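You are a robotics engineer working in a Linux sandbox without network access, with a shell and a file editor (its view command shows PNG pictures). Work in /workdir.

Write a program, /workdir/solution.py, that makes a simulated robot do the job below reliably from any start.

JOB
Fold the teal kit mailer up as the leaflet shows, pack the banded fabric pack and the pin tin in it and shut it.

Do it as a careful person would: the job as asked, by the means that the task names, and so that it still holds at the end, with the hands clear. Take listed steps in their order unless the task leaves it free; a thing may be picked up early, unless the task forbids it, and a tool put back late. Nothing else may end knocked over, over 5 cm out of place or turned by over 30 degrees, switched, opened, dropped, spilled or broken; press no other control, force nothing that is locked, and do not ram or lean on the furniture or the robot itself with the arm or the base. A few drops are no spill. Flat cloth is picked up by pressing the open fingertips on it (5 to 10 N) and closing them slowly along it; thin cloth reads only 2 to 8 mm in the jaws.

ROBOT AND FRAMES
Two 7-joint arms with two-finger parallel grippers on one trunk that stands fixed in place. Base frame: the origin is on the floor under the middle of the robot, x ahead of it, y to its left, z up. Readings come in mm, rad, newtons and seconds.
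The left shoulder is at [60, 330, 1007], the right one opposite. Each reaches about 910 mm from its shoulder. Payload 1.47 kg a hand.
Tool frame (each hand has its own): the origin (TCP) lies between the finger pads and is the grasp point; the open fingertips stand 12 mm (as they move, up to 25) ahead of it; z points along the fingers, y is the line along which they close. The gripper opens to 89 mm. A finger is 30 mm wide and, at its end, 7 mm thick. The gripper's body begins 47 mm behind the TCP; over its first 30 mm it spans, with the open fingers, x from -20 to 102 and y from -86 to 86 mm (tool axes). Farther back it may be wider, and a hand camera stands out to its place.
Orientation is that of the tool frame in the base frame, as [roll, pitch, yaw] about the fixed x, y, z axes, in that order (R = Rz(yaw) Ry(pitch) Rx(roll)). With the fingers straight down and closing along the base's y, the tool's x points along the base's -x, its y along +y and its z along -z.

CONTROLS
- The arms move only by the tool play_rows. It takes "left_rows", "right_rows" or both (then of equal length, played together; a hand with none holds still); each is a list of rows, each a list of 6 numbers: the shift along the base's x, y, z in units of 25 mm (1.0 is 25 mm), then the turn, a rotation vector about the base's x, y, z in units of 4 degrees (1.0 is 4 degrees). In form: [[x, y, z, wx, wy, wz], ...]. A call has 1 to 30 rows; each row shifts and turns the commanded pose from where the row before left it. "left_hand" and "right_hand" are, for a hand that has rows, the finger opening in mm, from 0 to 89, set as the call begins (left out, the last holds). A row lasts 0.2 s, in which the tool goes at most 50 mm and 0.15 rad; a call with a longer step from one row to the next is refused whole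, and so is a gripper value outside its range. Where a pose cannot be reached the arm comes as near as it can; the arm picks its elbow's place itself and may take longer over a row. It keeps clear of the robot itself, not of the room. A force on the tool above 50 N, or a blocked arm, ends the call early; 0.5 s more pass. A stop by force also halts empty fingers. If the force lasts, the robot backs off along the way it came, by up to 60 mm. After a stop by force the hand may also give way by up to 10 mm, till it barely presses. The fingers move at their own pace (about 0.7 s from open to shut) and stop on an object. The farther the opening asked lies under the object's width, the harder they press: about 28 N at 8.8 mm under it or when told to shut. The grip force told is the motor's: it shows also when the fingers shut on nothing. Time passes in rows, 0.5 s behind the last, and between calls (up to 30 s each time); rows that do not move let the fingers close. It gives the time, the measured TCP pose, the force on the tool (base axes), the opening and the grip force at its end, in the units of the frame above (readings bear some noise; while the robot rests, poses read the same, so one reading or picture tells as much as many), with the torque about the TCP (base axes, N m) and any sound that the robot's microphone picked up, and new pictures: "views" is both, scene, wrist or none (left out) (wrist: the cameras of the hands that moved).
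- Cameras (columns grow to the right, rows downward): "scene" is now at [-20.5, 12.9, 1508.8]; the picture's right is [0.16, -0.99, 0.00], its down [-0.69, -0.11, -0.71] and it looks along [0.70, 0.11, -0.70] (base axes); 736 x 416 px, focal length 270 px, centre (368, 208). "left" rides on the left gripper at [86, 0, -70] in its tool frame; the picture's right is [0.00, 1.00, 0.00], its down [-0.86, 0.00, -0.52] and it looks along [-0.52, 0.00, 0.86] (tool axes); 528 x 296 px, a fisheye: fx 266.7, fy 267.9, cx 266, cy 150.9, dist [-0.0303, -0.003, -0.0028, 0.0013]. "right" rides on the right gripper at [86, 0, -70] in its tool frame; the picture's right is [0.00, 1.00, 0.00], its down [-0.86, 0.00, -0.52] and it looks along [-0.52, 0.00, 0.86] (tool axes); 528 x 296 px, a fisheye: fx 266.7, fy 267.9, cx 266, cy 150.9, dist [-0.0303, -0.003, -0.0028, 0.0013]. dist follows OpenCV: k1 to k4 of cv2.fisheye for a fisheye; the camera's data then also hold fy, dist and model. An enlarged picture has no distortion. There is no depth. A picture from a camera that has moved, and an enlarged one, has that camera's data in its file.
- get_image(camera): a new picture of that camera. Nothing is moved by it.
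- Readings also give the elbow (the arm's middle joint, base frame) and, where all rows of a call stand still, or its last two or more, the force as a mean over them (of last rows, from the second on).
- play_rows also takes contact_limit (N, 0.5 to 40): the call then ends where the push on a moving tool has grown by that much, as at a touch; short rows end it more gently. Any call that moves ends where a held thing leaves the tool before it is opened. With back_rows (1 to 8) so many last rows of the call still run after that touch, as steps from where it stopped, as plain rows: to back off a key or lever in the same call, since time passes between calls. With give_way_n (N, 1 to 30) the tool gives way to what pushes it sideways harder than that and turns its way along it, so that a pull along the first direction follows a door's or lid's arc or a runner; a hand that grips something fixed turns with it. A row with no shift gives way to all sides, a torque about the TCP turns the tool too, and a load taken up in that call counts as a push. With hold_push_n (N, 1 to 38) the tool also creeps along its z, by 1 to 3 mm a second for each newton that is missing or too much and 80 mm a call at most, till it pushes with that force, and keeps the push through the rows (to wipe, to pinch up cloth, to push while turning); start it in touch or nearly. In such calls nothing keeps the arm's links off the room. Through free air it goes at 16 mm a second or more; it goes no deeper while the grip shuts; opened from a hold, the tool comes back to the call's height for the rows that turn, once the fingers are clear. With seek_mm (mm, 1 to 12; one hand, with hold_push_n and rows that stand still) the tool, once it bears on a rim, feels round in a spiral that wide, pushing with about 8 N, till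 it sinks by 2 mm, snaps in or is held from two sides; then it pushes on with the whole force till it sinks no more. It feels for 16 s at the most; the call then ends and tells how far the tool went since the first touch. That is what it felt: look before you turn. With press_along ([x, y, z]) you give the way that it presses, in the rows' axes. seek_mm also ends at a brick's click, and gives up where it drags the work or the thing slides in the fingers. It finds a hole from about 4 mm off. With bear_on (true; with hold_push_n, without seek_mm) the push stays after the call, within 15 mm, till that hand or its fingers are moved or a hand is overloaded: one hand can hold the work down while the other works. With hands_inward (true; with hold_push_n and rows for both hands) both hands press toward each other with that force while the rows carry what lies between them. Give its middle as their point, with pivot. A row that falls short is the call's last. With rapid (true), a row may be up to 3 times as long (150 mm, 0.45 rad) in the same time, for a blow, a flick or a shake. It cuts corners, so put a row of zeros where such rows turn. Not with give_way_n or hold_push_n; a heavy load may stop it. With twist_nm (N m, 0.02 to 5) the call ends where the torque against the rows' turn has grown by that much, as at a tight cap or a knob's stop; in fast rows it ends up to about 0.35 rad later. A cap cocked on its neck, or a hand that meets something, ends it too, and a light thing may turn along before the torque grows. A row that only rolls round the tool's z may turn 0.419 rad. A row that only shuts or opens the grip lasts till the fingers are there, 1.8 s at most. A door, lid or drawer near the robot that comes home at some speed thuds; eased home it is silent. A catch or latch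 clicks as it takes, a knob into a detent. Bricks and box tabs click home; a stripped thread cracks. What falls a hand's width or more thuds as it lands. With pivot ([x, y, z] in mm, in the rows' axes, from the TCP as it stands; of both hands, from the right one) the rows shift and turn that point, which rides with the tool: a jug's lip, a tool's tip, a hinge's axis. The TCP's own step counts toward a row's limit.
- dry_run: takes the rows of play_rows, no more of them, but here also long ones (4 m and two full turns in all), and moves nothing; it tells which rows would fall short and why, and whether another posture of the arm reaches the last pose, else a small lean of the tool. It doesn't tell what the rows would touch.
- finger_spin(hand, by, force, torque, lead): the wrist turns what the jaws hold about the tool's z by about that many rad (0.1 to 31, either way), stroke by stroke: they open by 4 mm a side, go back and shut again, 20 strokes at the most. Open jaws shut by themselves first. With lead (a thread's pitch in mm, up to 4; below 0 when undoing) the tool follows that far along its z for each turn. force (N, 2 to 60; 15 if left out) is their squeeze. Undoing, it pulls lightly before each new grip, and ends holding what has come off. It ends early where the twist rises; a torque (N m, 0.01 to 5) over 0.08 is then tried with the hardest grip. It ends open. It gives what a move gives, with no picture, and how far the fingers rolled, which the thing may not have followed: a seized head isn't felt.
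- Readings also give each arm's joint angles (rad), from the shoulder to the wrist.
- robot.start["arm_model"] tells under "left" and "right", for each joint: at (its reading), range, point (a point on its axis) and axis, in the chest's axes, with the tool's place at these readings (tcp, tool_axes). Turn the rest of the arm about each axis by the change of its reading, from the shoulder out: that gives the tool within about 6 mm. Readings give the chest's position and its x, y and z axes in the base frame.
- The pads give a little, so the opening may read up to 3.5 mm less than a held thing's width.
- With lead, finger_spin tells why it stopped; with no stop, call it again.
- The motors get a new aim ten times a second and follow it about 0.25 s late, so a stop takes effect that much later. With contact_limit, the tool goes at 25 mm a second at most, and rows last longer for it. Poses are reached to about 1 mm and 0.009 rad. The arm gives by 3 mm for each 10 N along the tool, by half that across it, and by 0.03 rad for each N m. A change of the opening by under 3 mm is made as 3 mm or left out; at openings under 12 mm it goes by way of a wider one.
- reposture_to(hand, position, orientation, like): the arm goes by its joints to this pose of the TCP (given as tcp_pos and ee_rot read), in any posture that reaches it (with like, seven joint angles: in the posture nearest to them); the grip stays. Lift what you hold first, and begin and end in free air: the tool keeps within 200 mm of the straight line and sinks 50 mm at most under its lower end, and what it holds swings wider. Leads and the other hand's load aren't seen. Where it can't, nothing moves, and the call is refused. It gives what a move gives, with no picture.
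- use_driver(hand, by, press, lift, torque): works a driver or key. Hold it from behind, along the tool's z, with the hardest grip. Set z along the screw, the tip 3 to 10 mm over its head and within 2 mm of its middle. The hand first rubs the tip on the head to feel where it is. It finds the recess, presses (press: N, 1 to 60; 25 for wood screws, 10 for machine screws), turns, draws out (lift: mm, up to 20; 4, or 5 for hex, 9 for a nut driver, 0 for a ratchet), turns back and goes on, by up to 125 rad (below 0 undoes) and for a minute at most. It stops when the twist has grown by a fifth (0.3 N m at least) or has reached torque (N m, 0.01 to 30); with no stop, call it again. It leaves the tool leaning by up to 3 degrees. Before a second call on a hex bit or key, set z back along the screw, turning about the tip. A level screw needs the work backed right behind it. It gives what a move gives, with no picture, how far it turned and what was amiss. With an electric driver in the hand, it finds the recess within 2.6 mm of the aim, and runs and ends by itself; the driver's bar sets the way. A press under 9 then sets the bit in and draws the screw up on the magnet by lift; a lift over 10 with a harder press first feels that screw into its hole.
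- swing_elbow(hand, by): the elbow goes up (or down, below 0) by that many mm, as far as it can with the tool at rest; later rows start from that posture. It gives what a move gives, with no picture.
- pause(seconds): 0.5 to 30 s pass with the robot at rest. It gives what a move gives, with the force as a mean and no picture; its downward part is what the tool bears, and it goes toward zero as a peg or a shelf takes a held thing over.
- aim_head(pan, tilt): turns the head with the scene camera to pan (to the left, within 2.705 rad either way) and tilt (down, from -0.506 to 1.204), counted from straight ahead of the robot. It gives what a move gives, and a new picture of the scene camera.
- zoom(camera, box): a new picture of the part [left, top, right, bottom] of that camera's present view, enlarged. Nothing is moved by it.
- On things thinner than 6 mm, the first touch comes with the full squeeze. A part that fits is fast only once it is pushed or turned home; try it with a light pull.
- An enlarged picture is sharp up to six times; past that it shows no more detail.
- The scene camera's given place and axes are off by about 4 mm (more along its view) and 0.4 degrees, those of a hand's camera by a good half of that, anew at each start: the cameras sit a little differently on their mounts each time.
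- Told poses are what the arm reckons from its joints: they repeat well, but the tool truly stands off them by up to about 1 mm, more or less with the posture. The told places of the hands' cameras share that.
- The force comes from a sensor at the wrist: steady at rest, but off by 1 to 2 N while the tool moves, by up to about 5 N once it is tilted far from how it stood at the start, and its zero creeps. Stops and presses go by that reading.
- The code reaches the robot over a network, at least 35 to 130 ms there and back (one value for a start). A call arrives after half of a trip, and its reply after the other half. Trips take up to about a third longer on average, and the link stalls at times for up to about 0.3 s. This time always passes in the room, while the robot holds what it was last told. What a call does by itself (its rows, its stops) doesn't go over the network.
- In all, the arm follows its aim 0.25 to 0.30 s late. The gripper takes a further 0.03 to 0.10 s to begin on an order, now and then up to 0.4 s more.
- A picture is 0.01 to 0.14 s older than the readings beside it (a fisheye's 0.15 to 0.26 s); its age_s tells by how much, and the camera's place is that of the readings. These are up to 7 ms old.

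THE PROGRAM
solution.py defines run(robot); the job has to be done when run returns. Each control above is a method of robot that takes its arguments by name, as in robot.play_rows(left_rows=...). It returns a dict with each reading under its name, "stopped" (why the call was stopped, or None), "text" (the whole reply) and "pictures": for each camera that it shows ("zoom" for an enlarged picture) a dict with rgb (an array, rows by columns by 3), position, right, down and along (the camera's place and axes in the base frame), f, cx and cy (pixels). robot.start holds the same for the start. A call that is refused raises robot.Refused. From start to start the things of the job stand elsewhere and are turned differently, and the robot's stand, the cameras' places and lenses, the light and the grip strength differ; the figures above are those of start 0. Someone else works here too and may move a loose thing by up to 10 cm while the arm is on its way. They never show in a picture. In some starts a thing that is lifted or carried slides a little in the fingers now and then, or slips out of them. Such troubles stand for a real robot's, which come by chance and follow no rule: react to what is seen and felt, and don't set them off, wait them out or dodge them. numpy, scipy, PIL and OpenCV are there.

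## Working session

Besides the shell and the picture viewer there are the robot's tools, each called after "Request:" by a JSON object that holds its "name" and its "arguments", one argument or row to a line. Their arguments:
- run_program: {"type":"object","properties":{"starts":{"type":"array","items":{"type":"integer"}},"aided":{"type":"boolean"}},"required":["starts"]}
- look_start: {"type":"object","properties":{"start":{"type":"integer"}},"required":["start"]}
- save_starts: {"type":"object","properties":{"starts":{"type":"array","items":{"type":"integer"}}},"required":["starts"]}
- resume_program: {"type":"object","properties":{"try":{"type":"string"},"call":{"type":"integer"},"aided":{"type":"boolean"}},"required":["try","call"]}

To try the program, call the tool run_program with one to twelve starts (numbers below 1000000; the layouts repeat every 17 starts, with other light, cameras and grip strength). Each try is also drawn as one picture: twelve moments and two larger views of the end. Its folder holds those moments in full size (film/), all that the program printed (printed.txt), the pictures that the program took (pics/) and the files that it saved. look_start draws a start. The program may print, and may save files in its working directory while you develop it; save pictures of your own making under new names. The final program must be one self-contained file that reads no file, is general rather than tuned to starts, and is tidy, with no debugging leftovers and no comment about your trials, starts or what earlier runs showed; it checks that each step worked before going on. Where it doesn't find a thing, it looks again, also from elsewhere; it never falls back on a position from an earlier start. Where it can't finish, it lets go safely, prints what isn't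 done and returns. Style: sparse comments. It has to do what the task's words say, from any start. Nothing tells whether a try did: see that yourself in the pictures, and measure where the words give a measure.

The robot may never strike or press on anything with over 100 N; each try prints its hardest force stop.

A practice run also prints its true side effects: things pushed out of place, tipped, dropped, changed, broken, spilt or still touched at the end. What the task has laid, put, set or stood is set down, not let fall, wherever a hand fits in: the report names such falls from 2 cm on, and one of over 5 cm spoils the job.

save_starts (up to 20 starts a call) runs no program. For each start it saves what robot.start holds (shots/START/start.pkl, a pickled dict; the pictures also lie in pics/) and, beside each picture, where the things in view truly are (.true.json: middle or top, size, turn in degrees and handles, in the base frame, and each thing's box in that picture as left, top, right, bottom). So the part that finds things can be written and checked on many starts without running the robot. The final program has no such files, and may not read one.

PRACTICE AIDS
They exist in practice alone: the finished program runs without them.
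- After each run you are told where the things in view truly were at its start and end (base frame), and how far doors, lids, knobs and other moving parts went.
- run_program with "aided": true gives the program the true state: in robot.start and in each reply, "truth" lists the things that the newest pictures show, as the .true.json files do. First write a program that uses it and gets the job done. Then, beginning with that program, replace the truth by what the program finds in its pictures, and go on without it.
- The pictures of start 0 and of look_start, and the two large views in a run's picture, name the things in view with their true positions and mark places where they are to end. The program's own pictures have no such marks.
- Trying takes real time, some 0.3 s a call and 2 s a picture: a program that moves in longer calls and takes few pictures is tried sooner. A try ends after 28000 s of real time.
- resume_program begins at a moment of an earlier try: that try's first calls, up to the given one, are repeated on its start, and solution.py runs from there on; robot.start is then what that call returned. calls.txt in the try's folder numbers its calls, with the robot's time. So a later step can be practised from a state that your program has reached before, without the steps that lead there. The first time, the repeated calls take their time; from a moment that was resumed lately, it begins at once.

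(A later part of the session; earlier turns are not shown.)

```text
truly, parts that move: teal kit mailer front wall turns from 90 (shut) to 0 (open) degrees: 0 at the start, 0 to 137.9 on the way, 89.3 at the end; teal kit mailer right front ear turns from 90 (shut) to 0 (open) degrees: -0 at the start, -6.3 to 160.8 on the way, 89.5 at the end; teal kit mailer left front ear turns from 90 (shut) to 0 (open) degrees: -0 at the start, -6.3 to 159.7 on the way, 89.5 at the end; teal kit mailer right outer wall turns from 90 (shut) to 0 (open) degrees: -0 at the start, -0.1 to 90.4 on the way, 89.6 at the end; teal kit mailer right wall top turns from 90 (shut) to 0 (open) degrees: 0 at the start, -0.6 to 99.6 on the way, 93.1 at the end; teal kit mailer right inner wall turns from 90 (shut) to 0 (open) degrees: 0 at the start, 0 to 108.6 on the way, 86.2 at the end; teal kit mailer left inner wall turns from 90 (shut) to 0 (open) degrees: 0 at the start, -0.1 to 110.4 on the way, 87.2 at the end; teal kit mailer left outer wall turns from 90 (shut) to 0 (open) degrees: -0 at the start, -0 to 90.4 on the way, 89.6 at the end
The mailer is folded, packed and shut.

start 150: the program ran to its end; ended at 1092 s after 518 calls; force stops 0; side effects: none; picture: runs/061_start150/film.png
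truly, at the start (base frame, mm): teal kit mailer middle [645.0, 36.0, 741.0], turned 138.0 degrees; banded fabric pack middle [549.0, 347.0, 749.0], turned 62.0 degrees; teal kit mailer inside top [642.0, 33.0, 743.0], turned 138.0 degrees; pin tin middle [623.0, -282.0, 749.0], turned -79.0 degrees; teal kit mailer tuck flap middle [472.0, -155.0, 741.0], turned to -0.0 degrees (shut 90.0, open 0.0); teal kit mailer right front ear middle [622.0, 174.0, 741.0], turned to -0.0 degrees (shut 90.0, open 0.0); red napkin middle [745.0, 424.0, 762.0], its own corners [[656.0, 510.0, 759.0], [655.0, 344.0, 744.0], [824.0, 344.0, 771.0], [820.0, 509.0, 779.0]], 42% lying open; teal kit mailer right inner wall middle [505.0, 163.0, 741.0], turned to 0.0 degrees (shut 90.0, open 0.0); teal kit mailer lid middle [527.0, -93.0, 741.0], turned to -0.0 degrees (shut 90.0, open 0.0); teal kit mailer right wall top middle [530.0, 140.0, 741.0], turned to 0.0 degrees (shut 90.0, open 0.0); teal kit mailer right lid wing middle [453.0, -26.0, 741.0], turned to 0.0 degrees (shut 90.0, open 0.0); teal kit mailer right outer wall middle [556.0, 116.0, 741.0], turned to -0.0 degrees (shut 90.0, open 0.0); teal kit mailer left lid wing middle [601.0, -161.0, 741.0], turned to 0.0 degrees (shut 90.0, open 0.0); teal kit mailer front wall middle [704.0, 101.0, 741.0], turned to 0.0 degrees (shut 90.0, open 0.0); teal kit mailer back wall middle [585.0, -29.0, 741.0], turned to -0.0 degrees (shut 90.0, open 0.0); napkin tray middle [827.0, 425.0, 760.0], turned -90.0 degrees
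truly, at the end (base frame, mm): teal kit mailer middle [486.0, 2.0, 741.0], turned -92.0 degrees; banded fabric pack middle [490.0, 33.0, 752.0], turned 1.0 degrees; teal kit mailer inside top [490.0, 2.0, 743.0], turned -92.0 degrees; pin tin middle [485.0, -34.0, 752.0], turned -2.0 degrees; teal kit mailer left wall top middle [489.0, 87.0, 804.0], turned to 91.7 degrees (shut 90.0, open 0.0); teal kit mailer right wall top middle [484.0, -83.0, 804.0], turned to 92.8 degrees (shut 90.0, open 0.0); teal kit mailer left front ear middle [457.0, 88.0, 772.0], turned to 89.5 degrees (shut 90.0, open 0.0); teal kit mailer left outer wall middle [489.0, 91.0, 773.0], turned to 89.6 degrees (shut 90.0, open 0.0); teal kit mailer right front ear middle [452.0, -82.0, 772.0], turned to 89.5 degrees (shut 90.0, open 0.0); teal kit mailer right outer wall middle [484.0, -86.0, 773.0], turned to 89.6 degrees (shut 90.0, open 0.0); teal kit mailer left inner wall middle [488.0, 83.0, 773.0], turned to 87.7 degrees (shut 90.0, open 0.0); teal kit mailer left lid wing middle [489.0, 76.0, 781.0], turned to 98.4 degrees (shut 90.0, open 0.0); teal kit mailer right inner wall middle [484.0, -79.0, 773.0], turned to 86.5 degrees (shut 90.0, open 0.0); teal kit mailer right lid wing middle [485.0, -72.0, 781.0], turned to 97.6 degrees (shut 90.0, open 0.0); teal kit mailer left back ear middle [519.0, 86.0, 771.0], turned to 89.5 degrees (shut 90.0, open 0.0); teal kit mailer right back ear middle [515.0, -84.0, 771.0], turned to 89.5 degrees (shut 90.0, open 0.0)
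truly, parts that move: teal kit mailer tuck flap turns from 90 (shut) to 0 (open) degrees: -0 at the start, -0.5 to 109.9 on the way, 89.9 at the end; teal kit mailer right front ear turns from 90 (shut) to 0 (open) degrees: -0 at the start, -5.3 to 161.3 on the way, 89.5 at the end; teal kit mailer right inner wall turns from 90 (shut) to 0 (open) degrees: 0 at the start, 0 to 110.4 on the way, 86.5 at the end; teal kit mailer lid turns from 90 (shut) to 0 (open) degrees: -0 at the start, -1.6 to 89.8 on the way, 89.7 at the end; teal kit mailer right wall top turns from 90 (shut) to 0 (open) degrees: 0 at the start, -0.7 to 99.6 on the way, 92.8 at the end; teal kit mailer right lid wing turns from 90 (shut) to 0 (open) degrees: 0 at the start, 0 to 164.1 on the way, 97.6 at the end; teal kit mailer right outer wall turns from 90 (shut) to 0 (open) degrees: -0 at the start, -0.2 to 90.4 on the way, 89.6 at the end; teal kit mailer left lid wing turns from 90 (shut) to 0 (open) degrees: 0 at the start, -0.2 to 165.5 on the way, 98.4 at the end
Trouble: the lid wing is not in the fingers
The mailer is folded, packed and shut.

start 153: the program ran to its end; ended at 926 s after 443 calls; force stops 0; side effects: none; picture: runs/061_start153/film.png
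truly, at the start (base frame, mm): teal kit mailer middle [599.0, 100.0, 741.0], turned -86.0 degrees; banded fabric pack middle [642.0, 407.0, 749.0], turned -108.0 degrees; teal kit mailer inside top [603.0, 100.0, 743.0], turned -86.0 degrees; pin tin middle [687.0, -251.0, 749.0], turned -109.0 degrees; teal kit mailer left front ear middle [505.0, 204.0, 741.0], turned to -0.0 degrees (shut 90.0, open 0.0); teal kit mailer left inner wall middle [586.0, 289.0, 741.0], turned to 0.0 degrees (shut 90.0, open 0.0); teal kit mailer left wall top middle [589.0, 255.0, 741.0], turned to 0.0 degrees (shut 90.0, open 0.0); teal kit mailer left outer wall middle [591.0, 220.0, 741.0], turned to -0.0 degrees (shut 90.0, open 0.0); teal kit mailer front wall middle [511.0, 94.0, 741.0], turned to 0.0 degrees (shut 90.0, open 0.0); teal kit mailer left back ear middle [678.0, 216.0, 741.0], turned to 0.0 degrees (shut 90.0, open 0.0); teal kit mailer back wall middle [687.0, 106.0, 741.0], turned to -0.0 degrees (shut 90.0, open 0.0); teal kit mailer right front ear middle [520.0, -15.0, 741.0], turned to -0.0 degrees (shut 90.0, open 0.0); teal kit mailer left lid wing middle [767.0, 212.0, 741.0], turned to 0.0 degrees (shut 90.0, open 0.0); teal kit mailer right outer wall middle [607.0, -20.0, 741.0], turned to -0.0 degrees (shut 90.0, open 0.0); teal kit mailer lid middle [773.0, 112.0, 741.0], turned to -0.0 degrees (shut 90.0, open 0.0); teal kit mailer right wall top middle [609.0, -54.0, 741.0], turned to 0.0 degrees (shut 90.0, open 0.0)
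truly, at the end (base frame, mm): teal kit mailer middle [521.0, -1.0, 741.0], turned -92.0 degrees; banded fabric pack middle [526.0, 32.0, 752.0], turned 179.0 degrees; teal kit mailer inside top [525.0, -1.0, 743.0], turned -92.0 degrees; pin tin middle [523.0, -34.0, 752.0], turned -2.0 degrees; teal kit mailer right wall top middle [518.0, -86.0, 804.0], turned to 93.0 degrees (shut 90.0, open 0.0); teal kit mailer left wall top middle [524.0, 84.0, 805.0], turned to 85.6 degrees (shut 90.0, open 0.0); teal kit mailer right front ear middle [486.0, -85.0, 772.0], turned to 89.5 degrees (shut 90.0, open 0.0); teal kit mailer left front ear middle [492.0, 85.0, 772.0], turned to 89.5 degrees (shut 90.0, open 0.0); teal kit mailer right outer wall middle [518.0, -89.0, 773.0], turned to 89.6 degrees (shut 90.0, open 0.0); teal kit mailer left outer wall middle [524.0, 88.0, 773.0], turned to 89.6 degrees (shut 90.0, open 0.0); teal kit mailer right inner wall middle [518.0, -82.0, 773.0], turned to 86.4 degrees (shut 90.0, open 0.0); teal kit mailer right lid wing middle [519.0, -75.0, 780.0], turned to 97.1 degrees (shut 90.0, open 0.0); teal kit mailer left inner wall middle [524.0, 81.0, 774.0], turned to 93.7 degrees (shut 90.0, open 0.0); teal kit mailer left lid wing middle [524.0, 73.0, 780.0], turned to 97.7 degrees (shut 90.0, open 0.0); teal kit mailer right back ear middle [549.0, -87.0, 771.0], turned to 89.5 degrees (shut 90.0, open 0.0); teal kit mailer left back ear middle [555.0, 83.0, 771.0], turned to 89.5 degrees (shut 90.0, open 0.0)
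truly, parts that move: teal kit mailer left front ear turns from 90 (shut) to 0 (open) degrees: -0 at the start, -9 to 161.5 on the way, 89.5 at the end; teal kit mailer left inner wall turns from 90 (shut) to 0 (open) degrees: 0 at the start, 0 to 108.6 on the way, 93.7 at the end; teal kit mailer left wall top turns from 90 (shut) to 0 (open) degrees: 0 at the start, 0 to 92.1 on the way, 85.6 at the end; teal kit mailer left outer wall turns from 90 (shut) to 0 (open) degrees: -0 at the start, -0 to 90.4 on the way, 89.6 at the end; teal kit mailer front wall turns from 90 (shut) to 0 (open) degrees: 0 at the start, 0 to 139.3 on the way, 89.3 at the end; teal kit mailer left back ear turns from 90 (shut) to 0 (open) degrees: 0 at the start, -40.3 to 153.3 on the way, 89.5 at the end; teal kit mailer back wall turns from 90 (shut) to 0 (open) degrees: -0 at the start, -0.2 to 150.6 on the way, 91.1 at the end; teal kit mailer right front ear turns from 90 (shut) to 0 (open) degrees: -0 at the start, -9 to 162.5 on the way, 89.5 at the end
The mailer is folded, packed and shut.

start 111: the program ran to its end; ended at 919 s after 443 calls; force stops 0; side effects: none; picture: runs/061_start111/film.png
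truly, at the start (base frame, mm): teal kit mailer middle [590.0, 31.0, 741.0], turned -95.0 degrees; banded fabric pack middle [557.0, 332.0, 749.0], turned 37.0 degrees; teal kit mailer inside top [594.0, 31.0, 743.0], turned -95.0 degrees; pin tin middle [605.0, -333.0, 749.0], turned -110.0 degrees; teal kit mailer left front ear middle [514.0, 148.0, 741.0], turned to -0.0 degrees (shut 90.0, open 0.0); teal kit mailer right front ear middle [494.0, -71.0, 741.0], turned to -0.0 degrees (shut 90.0, open 0.0); teal kit mailer right inner wall middle [573.0, -157.0, 741.0], turned to 0.0 degrees (shut 90.0, open 0.0); teal kit mailer right wall top middle [576.0, -123.0, 741.0], turned to 0.0 degrees (shut 90.0, open 0.0); teal kit mailer right outer wall middle [579.0, -88.0, 741.0], turned to -0.0 degrees (shut 90.0, open 0.0); teal kit mailer front wall middle [503.0, 39.0, 741.0], turned to 0.0 degrees (shut 90.0, open 0.0); teal kit mailer left wall top middle [604.0, 185.0, 741.0], turned to 0.0 degrees (shut 90.0, open 0.0); teal kit mailer left outer wall middle [601.0, 151.0, 741.0], turned to -0.0 degrees (shut 90.0, open 0.0); teal kit mailer left inner wall middle [608.0, 219.0, 741.0], turned to 0.0 degrees (shut 90.0, open 0.0); teal kit mailer right back ear middle [667.0, -86.0, 741.0], turned to 0.0 degrees (shut 90.0, open 0.0); teal kit mailer left back ear middle [687.0, 133.0, 741.0], turned to 0.0 degrees (shut 90.0, open 0.0); teal kit mailer back wall middle [678.0, 23.0, 741.0], turned to -0.0 degrees (shut 90.0, open 0.0)
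truly, at the end (base frame, mm): teal kit mailer middle [486.0, 1.0, 741.0], turned -92.0 degrees; banded fabric pack middle [491.0, 33.0, 752.0], turned -1.0 degrees; teal kit mailer inside top [490.0, 1.0, 743.0], turned -92.0 degrees; pin tin middle [487.0, -35.0, 752.0], turned -3.0 degrees; teal kit mailer left wall top middle [490.0, 87.0, 804.0], turned to 90.8 degrees (shut 90.0, open 0.0); teal kit mailer right wall top middle [483.0, -84.0, 804.0], turned to 92.9 degrees (shut 90.0, open 0.0); teal kit mailer left front ear middle [458.0, 88.0, 772.0], turned to 89.5 degrees (shut 90.0, open 0.0); teal kit mailer right front ear middle [451.0, -82.0, 772.0], turned to 89.5 degrees (shut 90.0, open 0.0); teal kit mailer left outer wall middle [490.0, 90.0, 773.0], turned to 89.6 degrees (shut 90.0, open 0.0); teal kit mailer right outer wall middle [483.0, -87.0, 773.0], turned to 89.6 degrees (shut 90.0, open 0.0); teal kit mailer left inner wall middle [490.0, 83.0, 773.0], turned to 88.5 degrees (shut 90.0, open 0.0); teal kit mailer right inner wall middle [483.0, -80.0, 773.0], turned to 86.4 degrees (shut 90.0, open 0.0); teal kit mailer left lid wing middle [490.0, 75.0, 780.0], turned to 98.9 degrees (shut 90.0, open 0.0); teal kit mailer right lid wing middle [484.0, -72.0, 780.0], turned to 99.0 degrees (shut 90.0, open 0.0); teal kit mailer right back ear middle [514.0, -85.0, 771.0], turned to 89.5 degrees (shut 90.0, open 0.0); teal kit mailer left back ear middle [521.0, 85.0, 771.0], turned to 89.5 degrees (shut 90.0, open 0.0)
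truly, parts that move: teal kit mailer left front ear turns from 90 (shut) to 0 (open) degrees: -0 at the start, -7.2 to 160.6 on the way, 89.5 at the end; teal kit mailer right front ear turns from 90 (shut) to 0 (open) degrees: -0 at the start, -7.2 to 158.3 on the way, 89.5 at the end; teal kit mailer right inner wall turns from 90 (shut) to 0 (open) degrees: 0 at the start, 0 to 106.5 on the way, 86.4 at the end; teal kit mailer right wall top turns from 90 (shut) to 0 (open) degrees: 0 at the start, -0.6 to 99.5 on the way, 92.9 at the end; teal kit mailer right outer wall turns from 90 (shut) to 0 (open) degrees: -0 at the start, -0.3 to 90.4 on the way, 89.6 at the end; teal kit mailer front wall turns from 90 (shut) to 0 (open) degrees: 0 at the start, 0 to 138.3 on the way, 89.2 at the end; teal kit mailer left wall top turns from 90 (shut) to 0 (open) degrees: 0 at the start, 0 to 98 on the way, 90.8 at the end; teal kit mailer left outer wall turns from 90 (shut) to 0 (open) degrees: -0 at the start, -0 to 90.4 on the way, 89.6 at the end
The mailer is folded, packed and shut.

start 130: the program ran to its end; ended at 937 s after 443 calls; force stops 0; side effects: none; picture: runs/061_start130/film.png
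truly, at the start (base frame, mm): teal kit mailer middle [554.0, -34.0, 741.0], turned -62.0 degrees; banded fabric pack middle [580.0, 302.0, 749.0], turned 102.0 degrees; teal kit mailer inside top [557.0, -32.0, 743.0], turned -62.0 degrees; pin tin middle [607.0, -306.0, 749.0], turned -82.0 degrees; teal kit mailer left inner wall middle [466.0, 133.0, 741.0], turned to 0.0 degrees (shut 90.0, open 0.0); teal kit mailer left wall top middle [482.0, 103.0, 741.0], turned to 0.0 degrees (shut 90.0, open 0.0); teal kit mailer left outer wall middle [498.0, 72.0, 741.0], turned to -0.0 degrees (shut 90.0, open 0.0); teal kit mailer left front ear middle [426.0, 23.0, 741.0], turned to -0.0 degrees (shut 90.0, open 0.0); teal kit mailer left back ear middle [579.0, 103.0, 741.0], turned to 0.0 degrees (shut 90.0, open 0.0); teal kit mailer front wall middle [476.0, -75.0, 741.0], turned to 0.0 degrees (shut 90.0, open 0.0); teal kit mailer left lid wing middle [662.0, 136.0, 741.0], turned to 0.0 degrees (shut 90.0, open 0.0); teal kit mailer back wall middle [632.0, 7.0, 741.0], turned to -0.0 degrees (shut 90.0, open 0.0); teal kit mailer right front ear middle [528.0, -172.0, 741.0], turned to -0.0 degrees (shut 90.0, open 0.0); teal kit mailer lid middle [708.0, 47.0, 741.0], turned to -0.0 degrees (shut 90.0, open 0.0); teal kit mailer right outer wall middle [609.0, -140.0, 741.0], turned to -0.0 degrees (shut 90.0, open 0.0); teal kit mailer right wall top middle [626.0, -171.0, 741.0], turned to 0.0 degrees (shut 90.0, open 0.0)
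truly, at the end (base frame, mm): teal kit mailer middle [486.0, -1.0, 741.0], turned -92.0 degrees; banded fabric pack middle [490.0, 28.0, 752.0], turned 0.0 degrees; teal kit mailer inside top [490.0, -2.0, 743.0], turned -92.0 degrees; pin tin middle [487.0, -39.0, 752.0], turned -3.0 degrees; teal kit mailer right wall top middle [482.0, -87.0, 804.0], turned to 92.9 degrees (shut 90.0, open 0.0); teal kit mailer left wall top middle [489.0, 84.0, 804.0], turned to 91.2 degrees (shut 90.0, open 0.0); teal kit mailer right front ear middle [451.0, -85.0, 772.0], turned to 89.5 degrees (shut 90.0, open 0.0); teal kit mailer left front ear middle [457.0, 85.0, 772.0], turned to 89.5 degrees (shut 90.0, open 0.0); teal kit mailer right outer wall middle [482.0, -90.0, 773.0], turned to 89.6 degrees (shut 90.0, open 0.0); teal kit mailer left outer wall middle [489.0, 87.0, 773.0], turned to 89.6 degrees (shut 90.0, open 0.0); teal kit mailer right inner wall middle [483.0, -83.0, 773.0], turned to 86.4 degrees (shut 90.0, open 0.0); teal kit mailer right lid wing middle [484.0, -75.0, 780.0], turned to 98.4 degrees (shut 90.0, open 0.0); teal kit mailer left inner wall middle [489.0, 80.0, 773.0], turned to 88.2 degrees (shut 90.0, open 0.0); teal kit mailer right back ear middle [513.0, -88.0, 771.0], turned to 89.5 degrees (shut 90.0, open 0.0); teal kit mailer left lid wing middle [489.0, 72.0, 780.0], turned to 99.3 degrees (shut 90.0, open 0.0); teal kit mailer left back ear middle [520.0, 82.0, 771.0], turned to 89.5 degrees (shut 90.0, open 0.0)
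truly, parts that move: teal kit mailer left inner wall turns from 90 (shut) to 0 (open) degrees: 0 at the start, 0 to 107.4 on the way, 88.2 at the end; teal kit mailer left wall top turns from 90 (shut) to 0 (open) degrees: 0 at the start, 0 to 98.7 on the way, 91.2 at the end; teal kit mailer left outer wall turns from 90 (shut) to 0 (open) degrees: -0 at the start, -0 to 90.4 on the way, 89.6 at the end; teal kit mailer left front ear turns from 90 (shut) to 0 (open) degrees: -0 at the start, -6.8 to 160.6 on the way, 89.5 at the end; teal kit mailer left back ear turns from 90 (shut) to 0 (open) degrees: 0 at the start, -40.5 to 157.9 on the way, 89.5 at the end; teal kit mailer front wall turns from 90 (shut) to 0 (open) degrees: 0 at the start, 0 to 138.2 on the way, 89.3 at the end; teal kit mailer left lid wing turns from 90 (shut) to 0 (open) degrees: 0 at the start, -0.3 to 166.9 on the way, 99.3 at the end; teal kit mailer back wall turns from 90 (shut) to 0 (open) degrees: -0 at the start, -0.2 to 150.8 on the way, 91 at the end
The mailer is folded, packed and shut.

start 134: the program ran to its end; ended at 977 s after 467 calls; force stops 1, the hardest at 50 N; side effects: none; picture: runs/061_start134/film.png
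truly, at the start (base frame, mm): teal kit mailer middle [598.0, -109.0, 741.0], turned -28.0 degrees; banded fabric pack middle [574.0, 272.0, 749.0], turned 92.0 degrees; teal kit mailer inside top [599.0, -105.0, 743.0], turned -28.0 degrees; pin tin middle [645.0, -364.0, 749.0], turned -65.0 degrees; teal kit mailer left back ear middle [541.0, 19.0, 741.0], turned to 0.0 degrees (shut 90.0, open 0.0); teal kit mailer left inner wall middle [430.0, -20.0, 741.0], turned to 0.0 degrees (shut 90.0, open 0.0); teal kit mailer left wall top middle [461.0, -36.0, 741.0], turned to 0.0 degrees (shut 90.0, open 0.0); teal kit mailer left lid wing middle [591.0, 92.0, 741.0], turned to 0.0 degrees (shut 90.0, open 0.0); teal kit mailer left outer wall middle [491.0, -53.0, 741.0], turned to -0.0 degrees (shut 90.0, open 0.0); teal kit mailer left front ear middle [460.0, -134.0, 741.0], turned to -0.0 degrees (shut 90.0, open 0.0); teal kit mailer front wall middle [556.0, -186.0, 741.0], turned to 0.0 degrees (shut 90.0, open 0.0); teal kit mailer back wall middle [639.0, -31.0, 741.0], turned to -0.0 degrees (shut 90.0, open 0.0); teal kit mailer lid middle [679.0, 45.0, 741.0], turned to -0.0 degrees (shut 90.0, open 0.0); teal kit mailer tuck flap middle [718.0, 118.0, 741.0], turned to -0.0 degrees (shut 90.0, open 0.0); teal kit mailer right front ear middle [654.0, -237.0, 741.0], turned to -0.0 degrees (shut 90.0, open 0.0); teal kit mailer right lid wing middle [768.0, -1.0, 741.0], turned to 0.0 degrees (shut 90.0, open 0.0)
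truly, at the end (base frame, mm): teal kit mailer middle [488.0, 3.0, 741.0], turned -92.0 degrees; banded fabric pack middle [492.0, 34.0, 752.0], turned -1.0 degrees; teal kit mailer inside top [492.0, 3.0, 743.0], turned -92.0 degrees; pin tin middle [489.0, -33.0, 752.0], turned -1.0 degrees; teal kit mailer left wall top middle [490.0, 88.0, 805.0], turned to 90.1 degrees (shut 90.0, open 0.0); teal kit mailer right wall top middle [485.0, -82.0, 804.0], turned to 92.9 degrees (shut 90.0, open 0.0); teal kit mailer left front ear middle [458.0, 89.0, 772.0], turned to 89.5 degrees (shut 90.0, open 0.0); teal kit mailer left outer wall middle [490.0, 92.0, 773.0], turned to 89.6 degrees (shut 90.0, open 0.0); teal kit mailer right front ear middle [453.0, -81.0, 772.0], turned to 89.5 degrees (shut 90.0, open 0.0); teal kit mailer right outer wall middle [485.0, -85.0, 773.0], turned to 89.6 degrees (shut 90.0, open 0.0); teal kit mailer left inner wall middle [490.0, 85.0, 774.0], turned to 89.2 degrees (shut 90.0, open 0.0); teal kit mailer left lid wing middle [490.0, 77.0, 780.0], turned to 98.4 degrees (shut 90.0, open 0.0); teal kit mailer right inner wall middle [485.0, -78.0, 773.0], turned to 86.5 degrees (shut 90.0, open 0.0); teal kit mailer right lid wing middle [486.0, -70.0, 780.0], turned to 98.6 degrees (shut 90.0, open 0.0); teal kit mailer left back ear middle [521.0, 87.0, 771.0], turned to 89.5 degrees (shut 90.0, open 0.0); teal kit mailer right back ear middle [516.0, -83.0, 771.0], turned to 89.5 degrees (shut 90.0, open 0.0)
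truly, parts that move: teal kit mailer left back ear turns from 90 (shut) to 0 (open) degrees: 0 at the start, -39.8 to 158.8 on the way, 89.5 at the end; teal kit mailer left inner wall turns from 90 (shut) to 0 (open) degrees: 0 at the start, 0 to 107.3 on the way, 89.2 at the end; teal kit mailer left wall top turns from 90 (shut) to 0 (open) degrees: 0 at the start, -0.1 to 97.8 on the way, 90.1 at the end; teal kit mailer left lid wing turns from 90 (shut) to 0 (open) degrees: 0 at the start, -0.1 to 165.5 on the way, 98.4 at the end; teal kit mailer left outer wall turns from 90 (shut) to 0 (open) degrees: -0 at the start, -0 to 90.4 on the way, 89.6 at the end; teal kit mailer left front ear turns from 90 (shut) to 0 (open) degrees: -0 at the start, -4.5 to 161 on the way, 89.5 at the end; teal kit mailer front wall turns from 90 (shut) to 0 (open) degrees: 0 at the start, 0 to 137 on the way, 89.2 at the end; teal kit mailer back wall turns from 90 (shut) to 0 (open) degrees: -0 at the start, -0.2 to 150.6 on the way, 91.1 at the end
The mailer is folded, packed and shut.

start 147: the program ran to its end; ended at 918 s after 443 calls; force stops 0; side effects: none; picture: runs/061_start147/film.png
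truly, at the start (base frame, mm): teal kit mailer middle [554.0, -34.0, 741.0], turned -62.0 degrees; banded fabric pack middle [580.0, 302.0, 749.0], turned 102.0 degrees; teal kit mailer inside top [557.0, -32.0, 743.0], turned -62.0 degrees; pin tin middle [607.0, -306.0, 749.0], turned -82.0 degrees; teal kit mailer right front ear middle [528.0, -172.0, 741.0], turned to -0.0 degrees (shut 90.0, open 0.0); teal kit mailer front wall middle [476.0, -75.0, 741.0], turned to 0.0 degrees (shut 90.0, open 0.0); teal kit mailer right outer wall middle [609.0, -140.0, 741.0], turned to -0.0 degrees (shut 90.0, open 0.0); teal kit mailer right wall top middle [626.0, -171.0, 741.0], turned to 0.0 degrees (shut 90.0, open 0.0); teal kit mailer right inner wall middle [642.0, -202.0, 741.0], turned to 0.0 degrees (shut 90.0, open 0.0); teal kit mailer left front ear middle [426.0, 23.0, 741.0], turned to -0.0 degrees (shut 90.0, open 0.0); teal kit mailer right back ear middle [682.0, -91.0, 741.0], turned to 0.0 degrees (shut 90.0, open 0.0); teal kit mailer back wall middle [632.0, 7.0, 741.0], turned to -0.0 degrees (shut 90.0, open 0.0); teal kit mailer left outer wall middle [498.0, 72.0, 741.0], turned to -0.0 degrees (shut 90.0, open 0.0); teal kit mailer left wall top middle [482.0, 103.0, 741.0], turned to 0.0 degrees (shut 90.0, open 0.0); teal kit mailer left back ear middle [579.0, 103.0, 741.0], turned to 0.0 degrees (shut 90.0, open 0.0); teal kit mailer left inner wall middle [466.0, 133.0, 741.0], turned to 0.0 degrees (shut 90.0, open 0.0)
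truly, at the end (base frame, mm): teal kit mailer middle [487.0, 0.0, 741.0], turned -90.0 degrees; banded fabric pack middle [491.0, 32.0, 752.0], turned 1.0 degrees; teal kit mailer inside top [491.0, 0.0, 743.0], turned -90.0 degrees; teal kit mailer left wall top middle [487.0, 86.0, 804.0], turned to 92.0 degrees (shut 90.0, open 0.0); teal kit mailer right wall top middle [486.0, -85.0, 804.0], turned to 92.9 degrees (shut 90.0, open 0.0); teal kit mailer left front ear middle [455.0, 86.0, 772.0], turned to 89.5 degrees (shut 90.0, open 0.0); teal kit mailer left outer wall middle [487.0, 89.0, 773.0], turned to 89.6 degrees (shut 90.0, open 0.0); teal kit mailer right outer wall middle [486.0, -88.0, 773.0], turned to 89.6 degrees (shut 90.0, open 0.0); teal kit mailer left inner wall middle [487.0, 82.0, 773.0], turned to 87.3 degrees (shut 90.0, open 0.0); teal kit mailer right inner wall middle [486.0, -81.0, 773.0], turned to 86.4 degrees (shut 90.0, open 0.0); teal kit mailer left lid wing middle [488.0, 74.0, 780.0], turned to 98.6 degrees (shut 90.0, open 0.0); teal kit mailer right lid wing middle [487.0, -73.0, 780.0], turned to 97.8 degrees (shut 90.0, open 0.0); teal kit mailer left back ear middle [518.0, 85.0, 771.0], turned to 89.5 degrees (shut 90.0, open 0.0); teal kit mailer right back ear middle [517.0, -85.0, 771.0], turned to 89.5 degrees (shut 90.0, open 0.0); red napkin middle [746.0, 374.0, 762.0], its own corners [[656.0, 459.0, 759.0], [656.0, 292.0, 744.0], [825.0, 294.0, 771.0], [820.0, 459.0, 779.0]], 42% lying open; teal kit mailer lid middle [487.0, 0.0, 803.0], turned to 90.2 degrees (shut 90.0, open 0.0)
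truly, parts that move: teal kit mailer right front ear turns from 90 (shut) to 0 (open) degrees: -0 at the start, -5.4 to 159.6 on the way, 89.5 at the end; teal kit mailer front wall turns from 90 (shut) to 0 (open) degrees: 0 at the start, 0 to 137.5 on the way, 89.3 at the end; teal kit mailer right outer wall turns from 90 (shut) to 0 (open) degrees: -0 at the start, -0.1 to 90.4 on the way, 89.6 at the end; teal kit mailer right wall top turns from 90 (shut) to 0 (open) degrees: 0 at the start, -0.6 to 99.3 on the way, 92.9 at the end; teal kit mailer right inner wall turns from 90 (shut) to 0 (open) degrees: 0 at the start, 0 to 110.1 on the way, 86.4 at the end; teal kit mailer left front ear turns from 90 (shut) to 0 (open) degrees: -0 at the start, -5.4 to 160.3 on the way, 89.5 at the end; teal kit mailer right back ear turns from 90 (shut) to 0 (open) degrees: 0 at the start, -39.8 to 158.1 on the way, 89.5 at the end; teal kit mailer back wall turns from 90 (shut) to 0 (open) degrees: -0 at the start, -0.1 to 150.8 on the way, 91.1 at the end
The mailer is folded, packed and shut.

start 100: the program ran to its end; ended at 954 s after 461 calls; force stops 0; side effects: none; picture: runs/061_start100/film.png
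truly, at the start (base frame, mm): teal kit mailer middle [598.0, -109.0, 741.0], turned -28.0 degrees; banded fabric pack middle [574.0, 272.0, 749.0], turned 92.0 degrees; teal kit mailer inside top [599.0, -105.0, 743.0], turned -28.0 degrees; pin tin middle [645.0, -364.0, 749.0], turned -65.0 degrees; teal kit mailer left back ear middle [541.0, 19.0, 741.0], turned to 0.0 degrees (shut 90.0, open 0.0); teal kit mailer left lid wing middle [591.0, 92.0, 741.0], turned to 0.0 degrees (shut 90.0, open 0.0); teal kit mailer left inner wall middle [430.0, -20.0, 741.0], turned to 0.0 degrees (shut 90.0, open 0.0); teal kit mailer left wall top middle [461.0, -36.0, 741.0], turned to 0.0 degrees (shut 90.0, open 0.0); teal kit mailer left front ear middle [460.0, -134.0, 741.0], turned to -0.0 degrees (shut 90.0, open 0.0); teal kit mailer left outer wall middle [491.0, -53.0, 741.0], turned to -0.0 degrees (shut 90.0, open 0.0); teal kit mailer front wall middle [556.0, -186.0, 741.0], turned to 0.0 degrees (shut 90.0, open 0.0); teal kit mailer lid middle [679.0, 45.0, 741.0], turned to -0.0 degrees (shut 90.0, open 0.0); teal kit mailer back wall middle [639.0, -31.0, 741.0], turned to -0.0 degrees (shut 90.0, open 0.0); teal kit mailer tuck flap middle [718.0, 118.0, 741.0], turned to -0.0 degrees (shut 90.0, open 0.0); teal kit mailer right front ear middle [654.0, -237.0, 741.0], turned to -0.0 degrees (shut 90.0, open 0.0); teal kit mailer right outer wall middle [704.0, -165.0, 741.0], turned to -0.0 degrees (shut 90.0, open 0.0)
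truly, at the end (base frame, mm): teal kit mailer middle [491.0, 4.0, 741.0], turned -92.0 degrees; banded fabric pack middle [495.0, 35.0, 752.0], turned 0.0 degrees; teal kit mailer inside top [495.0, 4.0, 743.0], turned -92.0 degrees; pin tin middle [488.0, -32.0, 752.0], turned -2.0 degrees; teal kit mailer left wall top middle [494.0, 89.0, 804.0], turned to 90.5 degrees (shut 90.0, open 0.0); teal kit mailer right wall top middle [487.0, -81.0, 804.0], turned to 92.7 degrees (shut 90.0, open 0.0); teal kit mailer left front ear middle [462.0, 91.0, 772.0], turned to 89.5 degrees (shut 90.0, open 0.0); teal kit mailer left outer wall middle [494.0, 93.0, 773.0], turned to 89.6 degrees (shut 90.0, open 0.0); teal kit mailer right front ear middle [455.0, -80.0, 772.0], turned to 89.5 degrees (shut 90.0, open 0.0); teal kit mailer right outer wall middle [487.0, -84.0, 773.0], turned to 89.6 degrees (shut 90.0, open 0.0); teal kit mailer left inner wall middle [494.0, 86.0, 773.0], turned to 88.8 degrees (shut 90.0, open 0.0); teal kit mailer left lid wing middle [494.0, 77.0, 781.0], turned to 99.4 degrees (shut 90.0, open 0.0); teal kit mailer right inner wall middle [487.0, -77.0, 773.0], turned to 86.6 degrees (shut 90.0, open 0.0); teal kit mailer right lid wing middle [488.0, -70.0, 780.0], turned to 96.5 degrees (shut 90.0, open 0.0); teal kit mailer left back ear middle [525.0, 88.0, 771.0], turned to 89.5 degrees (shut 90.0, open 0.0); teal kit mailer right back ear middle [518.0, -82.0, 771.0], turned to 89.5 degrees (shut 90.0, open 0.0)
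truly, parts that move: teal kit mailer left back ear turns from 90 (shut) to 0 (open) degrees: 0 at the start, -40.3 to 159.9 on the way, 89.5 at the end; teal kit mailer left lid wing turns from 90 (shut) to 0 (open) degrees: 0 at the start, -0.2 to 167 on the way, 99.4 at the end; teal kit mailer left inner wall turns from 90 (shut) to 0 (open) degrees: 0 at the start, -0.1 to 107.6 on the way, 88.8 at the end; teal kit mailer left wall top turns from 90 (shut) to 0 (open) degrees: 0 at the start, -0.1 to 98.8 on the way, 90.5 at the end; teal kit mailer left front ear turns from 90 (shut) to 0 (open) degrees: -0 at the start, -6.6 to 158.4 on the way, 89.5 at the end; teal kit mailer left outer wall turns from 90 (shut) to 0 (open) degrees: -0 at the start, -0 to 90.4 on the way, 89.6 at the end; teal kit mailer front wall turns from 90 (shut) to 0 (open) degrees: 0 at the start, -0.1 to 138 on the way, 89.2 at the end; teal kit mailer lid turns from 90 (shut) to 0 (open) degrees: -0 at the start, -1.6 to 89.8 on the way, 89.8 at the end
The mailer is folded, packed and shut.

start 110: the program ran to its end; ended at 978 s after 464 calls; force stops 0; side effects: none; picture: runs/061_start110/film.png
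truly, at the start (base frame, mm): teal kit mailer middle [511.0, 31.0, 741.0], turned -69.0 degrees; banded fabric pack middle [550.0, 365.0, 749.0], turned -146.0 degrees; teal kit mailer inside top [515.0, 32.0, 743.0], turned -69.0 degrees; pin tin middle [645.0, -233.0, 749.0], turned -73.0 degrees; teal kit mailer right front ear middle [469.0, -103.0, 741.0], turned to -0.0 degrees (shut 90.0, open 0.0); teal kit mailer right outer wall middle [554.0, -81.0, 741.0], turned to -0.0 degrees (shut 90.0, open 0.0); teal kit mailer right wall top middle [566.0, -114.0, 741.0], turned to 0.0 degrees (shut 90.0, open 0.0); teal kit mailer right inner wall middle [579.0, -146.0, 741.0], turned to 0.0 degrees (shut 90.0, open 0.0); teal kit mailer front wall middle [429.0, -1.0, 741.0], turned to 0.0 degrees (shut 90.0, open 0.0); teal kit mailer right back ear middle [631.0, -41.0, 741.0], turned to 0.0 degrees (shut 90.0, open 0.0); teal kit mailer left inner wall middle [443.0, 207.0, 741.0], turned to 0.0 degrees (shut 90.0, open 0.0); teal kit mailer left wall top middle [455.0, 175.0, 741.0], turned to 0.0 degrees (shut 90.0, open 0.0); teal kit mailer back wall middle [593.0, 62.0, 741.0], turned to -0.0 degrees (shut 90.0, open 0.0); teal kit mailer left outer wall middle [468.0, 143.0, 741.0], turned to -0.0 degrees (shut 90.0, open 0.0); teal kit mailer left front ear middle [391.0, 102.0, 741.0], turned to -0.0 degrees (shut 90.0, open 0.0); teal kit mailer left back ear middle [552.0, 164.0, 741.0], turned to 0.0 degrees (shut 90.0, open 0.0)
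truly, at the end (base frame, mm): teal kit mailer middle [488.0, 0.0, 741.0], turned -92.0 degrees; banded fabric pack middle [492.0, 31.0, 752.0], turned 179.0 degrees; teal kit mailer inside top [492.0, 0.0, 743.0], turned -92.0 degrees; pin tin middle [488.0, -37.0, 752.0], turned -4.0 degrees; teal kit mailer right wall top middle [485.0, -85.0, 804.0], turned to 92.1 degrees (shut 90.0, open 0.0); teal kit mailer left wall top middle [491.0, 85.0, 804.0], turned to 91.3 degrees (shut 90.0, open 0.0); teal kit mailer left front ear middle [460.0, 86.0, 772.0], turned to 89.5 degrees (shut 90.0, open 0.0); teal kit mailer right front ear middle [453.0, -84.0, 772.0], turned to 89.5 degrees (shut 90.0, open 0.0); teal kit mailer right outer wall middle [485.0, -89.0, 773.0], turned to 89.6 degrees (shut 90.0, open 0.0); teal kit mailer left outer wall middle [492.0, 88.0, 773.0], turned to 89.6 degrees (shut 90.0, open 0.0); teal kit mailer right inner wall middle [485.0, -82.0, 773.0], turned to 87.3 degrees (shut 90.0, open 0.0); teal kit mailer left inner wall middle [491.0, 81.0, 773.0], turned to 88.1 degrees (shut 90.0, open 0.0); teal kit mailer right lid wing middle [486.0, -74.0, 781.0], turned to 96.9 degrees (shut 90.0, open 0.0); teal kit mailer left lid wing middle [491.0, 73.0, 781.0], turned to 98.2 degrees (shut 90.0, open 0.0); teal kit mailer right back ear middle [516.0, -86.0, 771.0], turned to 89.5 degrees (shut 90.0, open 0.0); teal kit mailer left back ear middle [522.0, 84.0, 771.0], turned to 89.5 degrees (shut 90.0, open 0.0)
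truly, parts that move: teal kit mailer right front ear turns from 90 (shut) to 0 (open) degrees: -0 at the start, -3.8 to 160.2 on the way, 89.5 at the end; teal kit mailer right outer wall turns from 90 (shut) to 0 (open) degrees: -0 at the start, -0.1 to 90.5 on the way, 89.6 at the end; teal kit mailer right wall top turns from 90 (shut) to 0 (open) degrees: 0 at the start, -0.6 to 99.1 on the way, 92.1 at the end; teal kit mailer right inner wall turns from 90 (shut) to 0 (open) degrees: 0 at the start, 0 to 106.5 on the way, 87.3 at the end; teal kit mailer front wall turns from 90 (shut) to 0 (open) degrees: 0 at the start, 0 to 136.6 on the way, 89.2 at the end; teal kit mailer right back ear turns from 90 (shut) to 0 (open) degrees: 0 at the start, -38.9 to 158.1 on the way, 89.5 at the end; teal kit mailer left inner wall turns from 90 (shut) to 0 (open) degrees: 0 at the start, 0 to 107.9 on the way, 88.1 at the end; teal kit mailer left wall top turns from 90 (shut) to 0 (open) degrees: 0 at the start, 0 to 98.8 on the way, 91.3 at the end
Trouble: reposture_to was refused: it found no way there; nothing moved
The mailer is folded, packed and shut.

start 154: the program ran to its end; ended at 958 s after 443 calls; force stops 0; side effects: none; picture: runs/061_start154/film.png
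truly, at the start (base frame, mm): teal kit mailer middle [586.0, -32.0, 741.0], turned -64.0 degrees; banded fabric pack middle [571.0, 357.0, 749.0], turned 70.0 degrees; teal kit mailer inside top [589.0, -30.0, 743.0], turned -64.0 degrees; pin tin middle [608.0, -316.0, 749.0], turned -93.0 degrees; teal kit mailer left inner wall middle [503.0, 138.0, 741.0], turned to 0.0 degrees (shut 90.0, open 0.0); teal kit mailer left wall top middle [518.0, 107.0, 741.0], turned to 0.0 degrees (shut 90.0, open 0.0); teal kit mailer left outer wall middle [533.0, 76.0, 741.0], turned to -0.0 degrees (shut 90.0, open 0.0); teal kit mailer left front ear middle [460.0, 29.0, 741.0], turned to -0.0 degrees (shut 90.0, open 0.0); teal kit mailer left back ear middle [615.0, 105.0, 741.0], turned to 0.0 degrees (shut 90.0, open 0.0); teal kit mailer front wall middle [507.0, -70.0, 741.0], turned to 0.0 degrees (shut 90.0, open 0.0); teal kit mailer left lid wing middle [699.0, 135.0, 741.0], turned to 0.0 degrees (shut 90.0, open 0.0); teal kit mailer back wall middle [665.0, 7.0, 741.0], turned to -0.0 degrees (shut 90.0, open 0.0)
truly, at the end (base frame, mm): teal kit mailer middle [491.0, 2.0, 741.0], turned -91.0 degrees; banded fabric pack middle [494.0, 33.0, 752.0], turned 0.0 degrees; teal kit mailer inside top [495.0, 1.0, 743.0], turned -91.0 degrees; pin tin middle [491.0, -35.0, 752.0], turned -2.0 degrees; teal kit mailer left wall top middle [493.0, 87.0, 805.0], turned to 88.7 degrees (shut 90.0, open 0.0); teal kit mailer right wall top middle [489.0, -84.0, 804.0], turned to 93.0 degrees (shut 90.0, open 0.0); teal kit mailer left front ear middle [461.0, 87.0, 772.0], turned to 89.5 degrees (shut 90.0, open 0.0); teal kit mailer right front ear middle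 [457.0, -83.0, 772.0], turned to 89.5 degrees (shut 90.0, open 0.0); teal kit mailer left outer wall middle [493.0, 90.0, 773.0], turned to 89.6 degrees (shut 90.0, open 0.0); teal kit mailer right outer wall middle [489.0, -87.0, 773.0], turned to 89.6 degrees (shut 90.0, open 0.0); teal kit mailer left inner wall middle [493.0, 83.0, 774.0], turned to 90.7 degrees (shut 90.0, open 0.0); teal kit mailer right inner wall middle [489.0, -80.0, 773.0], turned to 86.4 degrees (shut 90.0, open 0.0); teal kit mailer left lid wing middle [493.0, 76.0, 780.0], turned to 96.1 degrees (shut 90.0, open 0.0); teal kit mailer right lid wing middle [490.0, -71.0, 780.0], turned to 100.1 degrees (shut 90.0, open 0.0); teal kit mailer left back ear middle [524.0, 86.0, 771.0], turned to 89.5 degrees (shut 90.0, open 0.0); teal kit mailer right back ear middle [520.0, -84.0, 771.0], turned to 89.5 degrees (shut 90.0, open 0.0)
truly, parts that move: teal kit mailer left inner wall turns from 90 (shut) to 0 (open) degrees: 0 at the start, 0 to 109.5 on the way, 90.7 at the end; teal kit mailer left wall top turns from 90 (shut) to 0 (open) degrees: 0 at the start, 0 to 98.6 on the way, 88.7 at the end; teal kit mailer left outer wall turns from 90 (shut) to 0 (open) degrees: -0 at the start, -0.1 to 90.4 on the way, 89.6 at the end; teal kit mailer left front ear turns from 90 (shut) to 0 (open) degrees: -0 at the start, -3.8 to 161.3 on the way, 89.5 at the end; teal kit mailer left back ear turns from 90 (shut) to 0 (open) degrees: 0 at the start, -40.8 to 155.7 on the way, 89.5 at the end; teal kit mailer front wall turns from 90 (shut) to 0 (open) degrees: 0 at the start, 0 to 136.5 on the way, 89.2 at the end; teal kit mailer left lid wing turns from 90 (shut) to 0 (open) degrees: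 0 at the start, -0.2 to 161.7 on the way, 96.1 at the end; teal kit mailer back wall turns from 90 (shut) to 0 (open) degrees: -0 at the start, -0.1 to 150.9 on the way, 91.2 at the end
The mailer is folded, packed and shut.
```

```bash
cd /workdir/runs; for k in 102 153; do echo "--- $k"; awk '/== .* roll_side/{p=1} /== .* (lift_side|pack)/{p=0} p' 061_start$k/log.txt | grep -v "^STATE\|= match" | grep -A16 "roll_side.grip\|w4[0-9]\.\|==" | grep "roll_side\|==\|> #" | tail -34 | cut -c1-190; done
```

```text
--- 102
#247 t580 roll_side.leave l p[508. 144. 910.] F[0. 0. 0.] w0.0 
#248 t582 roll_side.leave l p[400. 360. 980.] F[0. 0. 0.] w0.0 
#251 t588 roll_side.leave r p[447. -67. 842.] F[-1.  1. -1.] w40.0 
#252 t589 roll_side.leave r p[ 448. -128.  910.] F[-0.  0. -0.] w40.0 
#253 t591 roll_side.leave r p[ 399. -360.  980.] F[-0. -0.  0.] w40.0 
== #277 roll_side ('right',)
#278 t642 roll_side.park r p[ 400. -360.  979.] F[-1. -0.  0.] w0.0   !! dq [-2.   1.1  1.1  0.1  1.2 -0.9  0.6] from [ 400. -360.  980.]
   > #280 box [506.    1.1] -0.3 err [-2.   1.1] -0.3 est fro=89 | lbear=90 lfear=90 linn=91 lout=90 ltop=89 rbear=86 rfear=88 rout=37
#281 t648 roll_side.hold_front l p[448.  67. 838.] F[-0.  0.  0.] w40.0 
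#282 t649 roll_side.hold_front l p[449.  47. 787.] F[0. 0. 0.] w40.0 
#284 t652 roll_side.hold_front l p[450.  45. 787.] F[-1.  2.  2.] w2.8 
#285 t655 roll_side.park r p[ 401. -360.  980.] F[-0. -0.  0.] w0.0   !! dq [ 2.  -1.1 -1.1 -0.1 -1.2  0.9 -0.6] from [ 400. -360.  980.]
#286 t657 _run_code.roll_side r p[ 458. -261.  844.] F[-2.  1. -2.] w0.0 
#287 t662 _run_code.roll_side r p[ 504. -110.  874.] F[-1.  0. -1.] w0.0 
#288 t663 _run_code.roll_side r p[ 495. -132.  861.] F[-0. -0. -0.] w54.2 
#289 t666 _run_code.roll_side r p[503. -76. 825.] F[-0. -1.  1.] w54.2 
#290 t668 _run_code.roll_side r p[507. -69. 809.] F[-1. -1.  2.] w51.5 
#291 t669 _run_code.roll_side r p[508. -69. 799.] F[-0.  0.  2.] w46.8   !! stopped in row 4 (right hand): the held thing left the tool; the commanded pose is now the measured one
#292 t671 _run_code.roll_side r p[508. -74. 785.] F[-0.  0.  2.] w40.0 
#293 t672 _run_code.roll_side r p[508. -76. 778.] F[-1.  0.  2.] w31.3 
#294 t674 _run_code.roll_side r p[509. -86. 780.] F[-0. -3.  3.] w9.3 
#295 t677 roll_side.press r p[511. -85. 768.] F[ -4. -10.  31.] w9.6   !! heard: click, click
#296 t680 roll_side.grip r p[510. -86. 768.] F[-1. -0.  1.] w23.6 
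#297 t682 roll_side.ease r p[508. -85. 826.] F[-0. -1.  0.] w23.6 
#298 t683 _run_code.roll_side r p[508. -84. 846.] F[-1. -1. -5.] w9.6 
#299 t684 _run_code.roll_side r p[509. -84. 837.] F[-1. -2.  4.] w9.6 
#300 t687 roll_side.press r p[509. -84. 826.] F[ -5. -10.  24.] w9.6 
#301 t688 roll_side.ease r p[508. -84. 830.] F[-0. -3. -2.] w9.6 
#302 t689 roll_side.leave r p[504. -79. 887.] F[ -3.   8. -11.] w9.6 
#303 t691 roll_side.leave r p[ 508. -115.  902.] F[-0. -1.  0.] w0.0   !! stopped in row 2 (right hand): the held thing left the tool; the commanded pose is now the measured one
#304 t693 roll_side.leave r p[ 399. -360.  980.] F[-0. -0.  0.] w0.0 
#307 t698 roll_side.leave l p[451.  63. 853.] F[-0.  1.  0.] w40.0 
#308 t700 roll_side.leave l p[452. 123. 921.] F[-0.  0.  0.] w40.0 
#309 t702 roll_side.leave l p[403. 355. 991.] F[-0.  0.  0.] w40.0 
--- 153
#247 t556 roll_side.leave l p[507. 145. 910.] F[ 0. -0. -0.] w0.0 
#248 t558 roll_side.leave l p[400. 359. 981.] F[ 0. -0.  0.] w0.0 
#251 t563 roll_side.leave r p[447. -67. 842.] F[ 0.  0. -0.] w40.0 
#252 t564 roll_side.leave r p[ 447. -126.  910.] F[ 0. -0.  0.] w40.0 
#253 t566 roll_side.leave r p[ 400. -360.  980.] F[ 0.  0. -0.] w40.0 
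== #277 roll_side ('right',)
#278 t614 roll_side.park r p[ 400. -360.  980.] F[-0.  0.  0.] w0.0   !! dq [-2.   1.1  1.1  0.1  1.2 -0.9  0.6] from [ 400. -360.  980.]
   > #280 box [505.8   1. ] 0.1 err [-1.2  1. ] 0.1 est fro=89 | lbear=90 lfear=90 linn=93 lout=90 ltop=86 rbear=86 rfear=89 rout=37
#281 t618 roll_side.hold_front l p[448.  66. 838.] F[0. 1. 0.] w40.0 
#282 t620 roll_side.hold_front l p[449.  45. 786.] F[0. 0. 0.] w40.0 
#284 t622 roll_side.hold_front l p[449.  45. 786.] F[0. 1. 0.] w2.9 
#285 t625 roll_side.park r p[ 400. -359.  980.] F[0. 1. 0.] w0.0   !! dq [ 2.  -1.1 -1.1 -0.1 -1.2  0.9 -0.6] from [ 400. -360.  980.]
#286 t627 _run_code.roll_side r p[ 457. -261.  843.] F[-0.  0.  0.] w0.0 
#287 t632 _run_code.roll_side r p[ 504. -110.  874.] F[ 0. -0.  0.] w0.0 
#288 t633 _run_code.roll_side r p[ 494. -131.  861.] F[ 0. -0.  1.] w54.3 
#289 t636 _run_code.roll_side r p[502. -76. 824.] F[ 0. -1.  2.] w54.3 
#290 t638 _run_code.roll_side r p[506. -70. 809.] F[-1. -2.  3.] w52.0 
#291 t639 _run_code.roll_side r p[508. -69. 797.] F[-0. -0.  1.] w46.8   !! stopped in row 4 (right hand): the held thing left the tool; the commanded pose is now the measured one
#292 t641 _run_code.roll_side r p[507. -72. 789.] F[-0.  0.  1.] w40.3   !! stopped in row 3 (right hand): the held thing left the tool; the commanded pose is now the measured one
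#293 t642 _run_code.roll_side r p[508. -76. 780.] F[ 1. -1.  3.] w31.2 
#294 t645 _run_code.roll_side r p[508. -86. 781.] F[ 0. -2.  5.] w9.1 
#295 t648 roll_side.press r p[508. -86. 780.] F[ -8. -11.  33.] w9.6   !! heard: click, click
#296 t650 roll_side.grip r p[508. -87. 780.] F[-0.  1.  0.] w24.4 
#297 t652 roll_side.ease r p[507. -85. 838.] F[0. 0. 0.] w24.4 
#298 t654 _run_code.roll_side r p[507. -84. 849.] F[-0.  0. -0.] w0.0 
#299 t655 _run_code.roll_side r p[507. -84. 835.] F[0. 0. 0.] w0.0 
#300 t657 roll_side.press r p[508. -82. 829.] F[-4. -4. 24.] w0.0 
#301 t658 roll_side.ease r p[507. -84. 834.] F[-0.  0.  0.] w0.0 
#302 t659 roll_side.leave r p[506. -84. 894.] F[ 0.  0. -0.] w0.0 
#303 t660 roll_side.leave r p[ 507. -144.  911.] F[-0.  0.  0.] w0.0 
#304 t663 roll_side.leave r p[ 400. -360.  981.] F[0. 1. 0.] w0.0 
#307 t668 roll_side.leave l p[447.  68. 842.] F[0. 1. 1.] w40.0 
#308 t669 roll_side.leave l p[447. 128. 910.] F[0. 0. 0.] w40.0 
#309 t671 roll_side.leave l p[400. 360. 980.] F[0. 0. 0.] w40.0 
```

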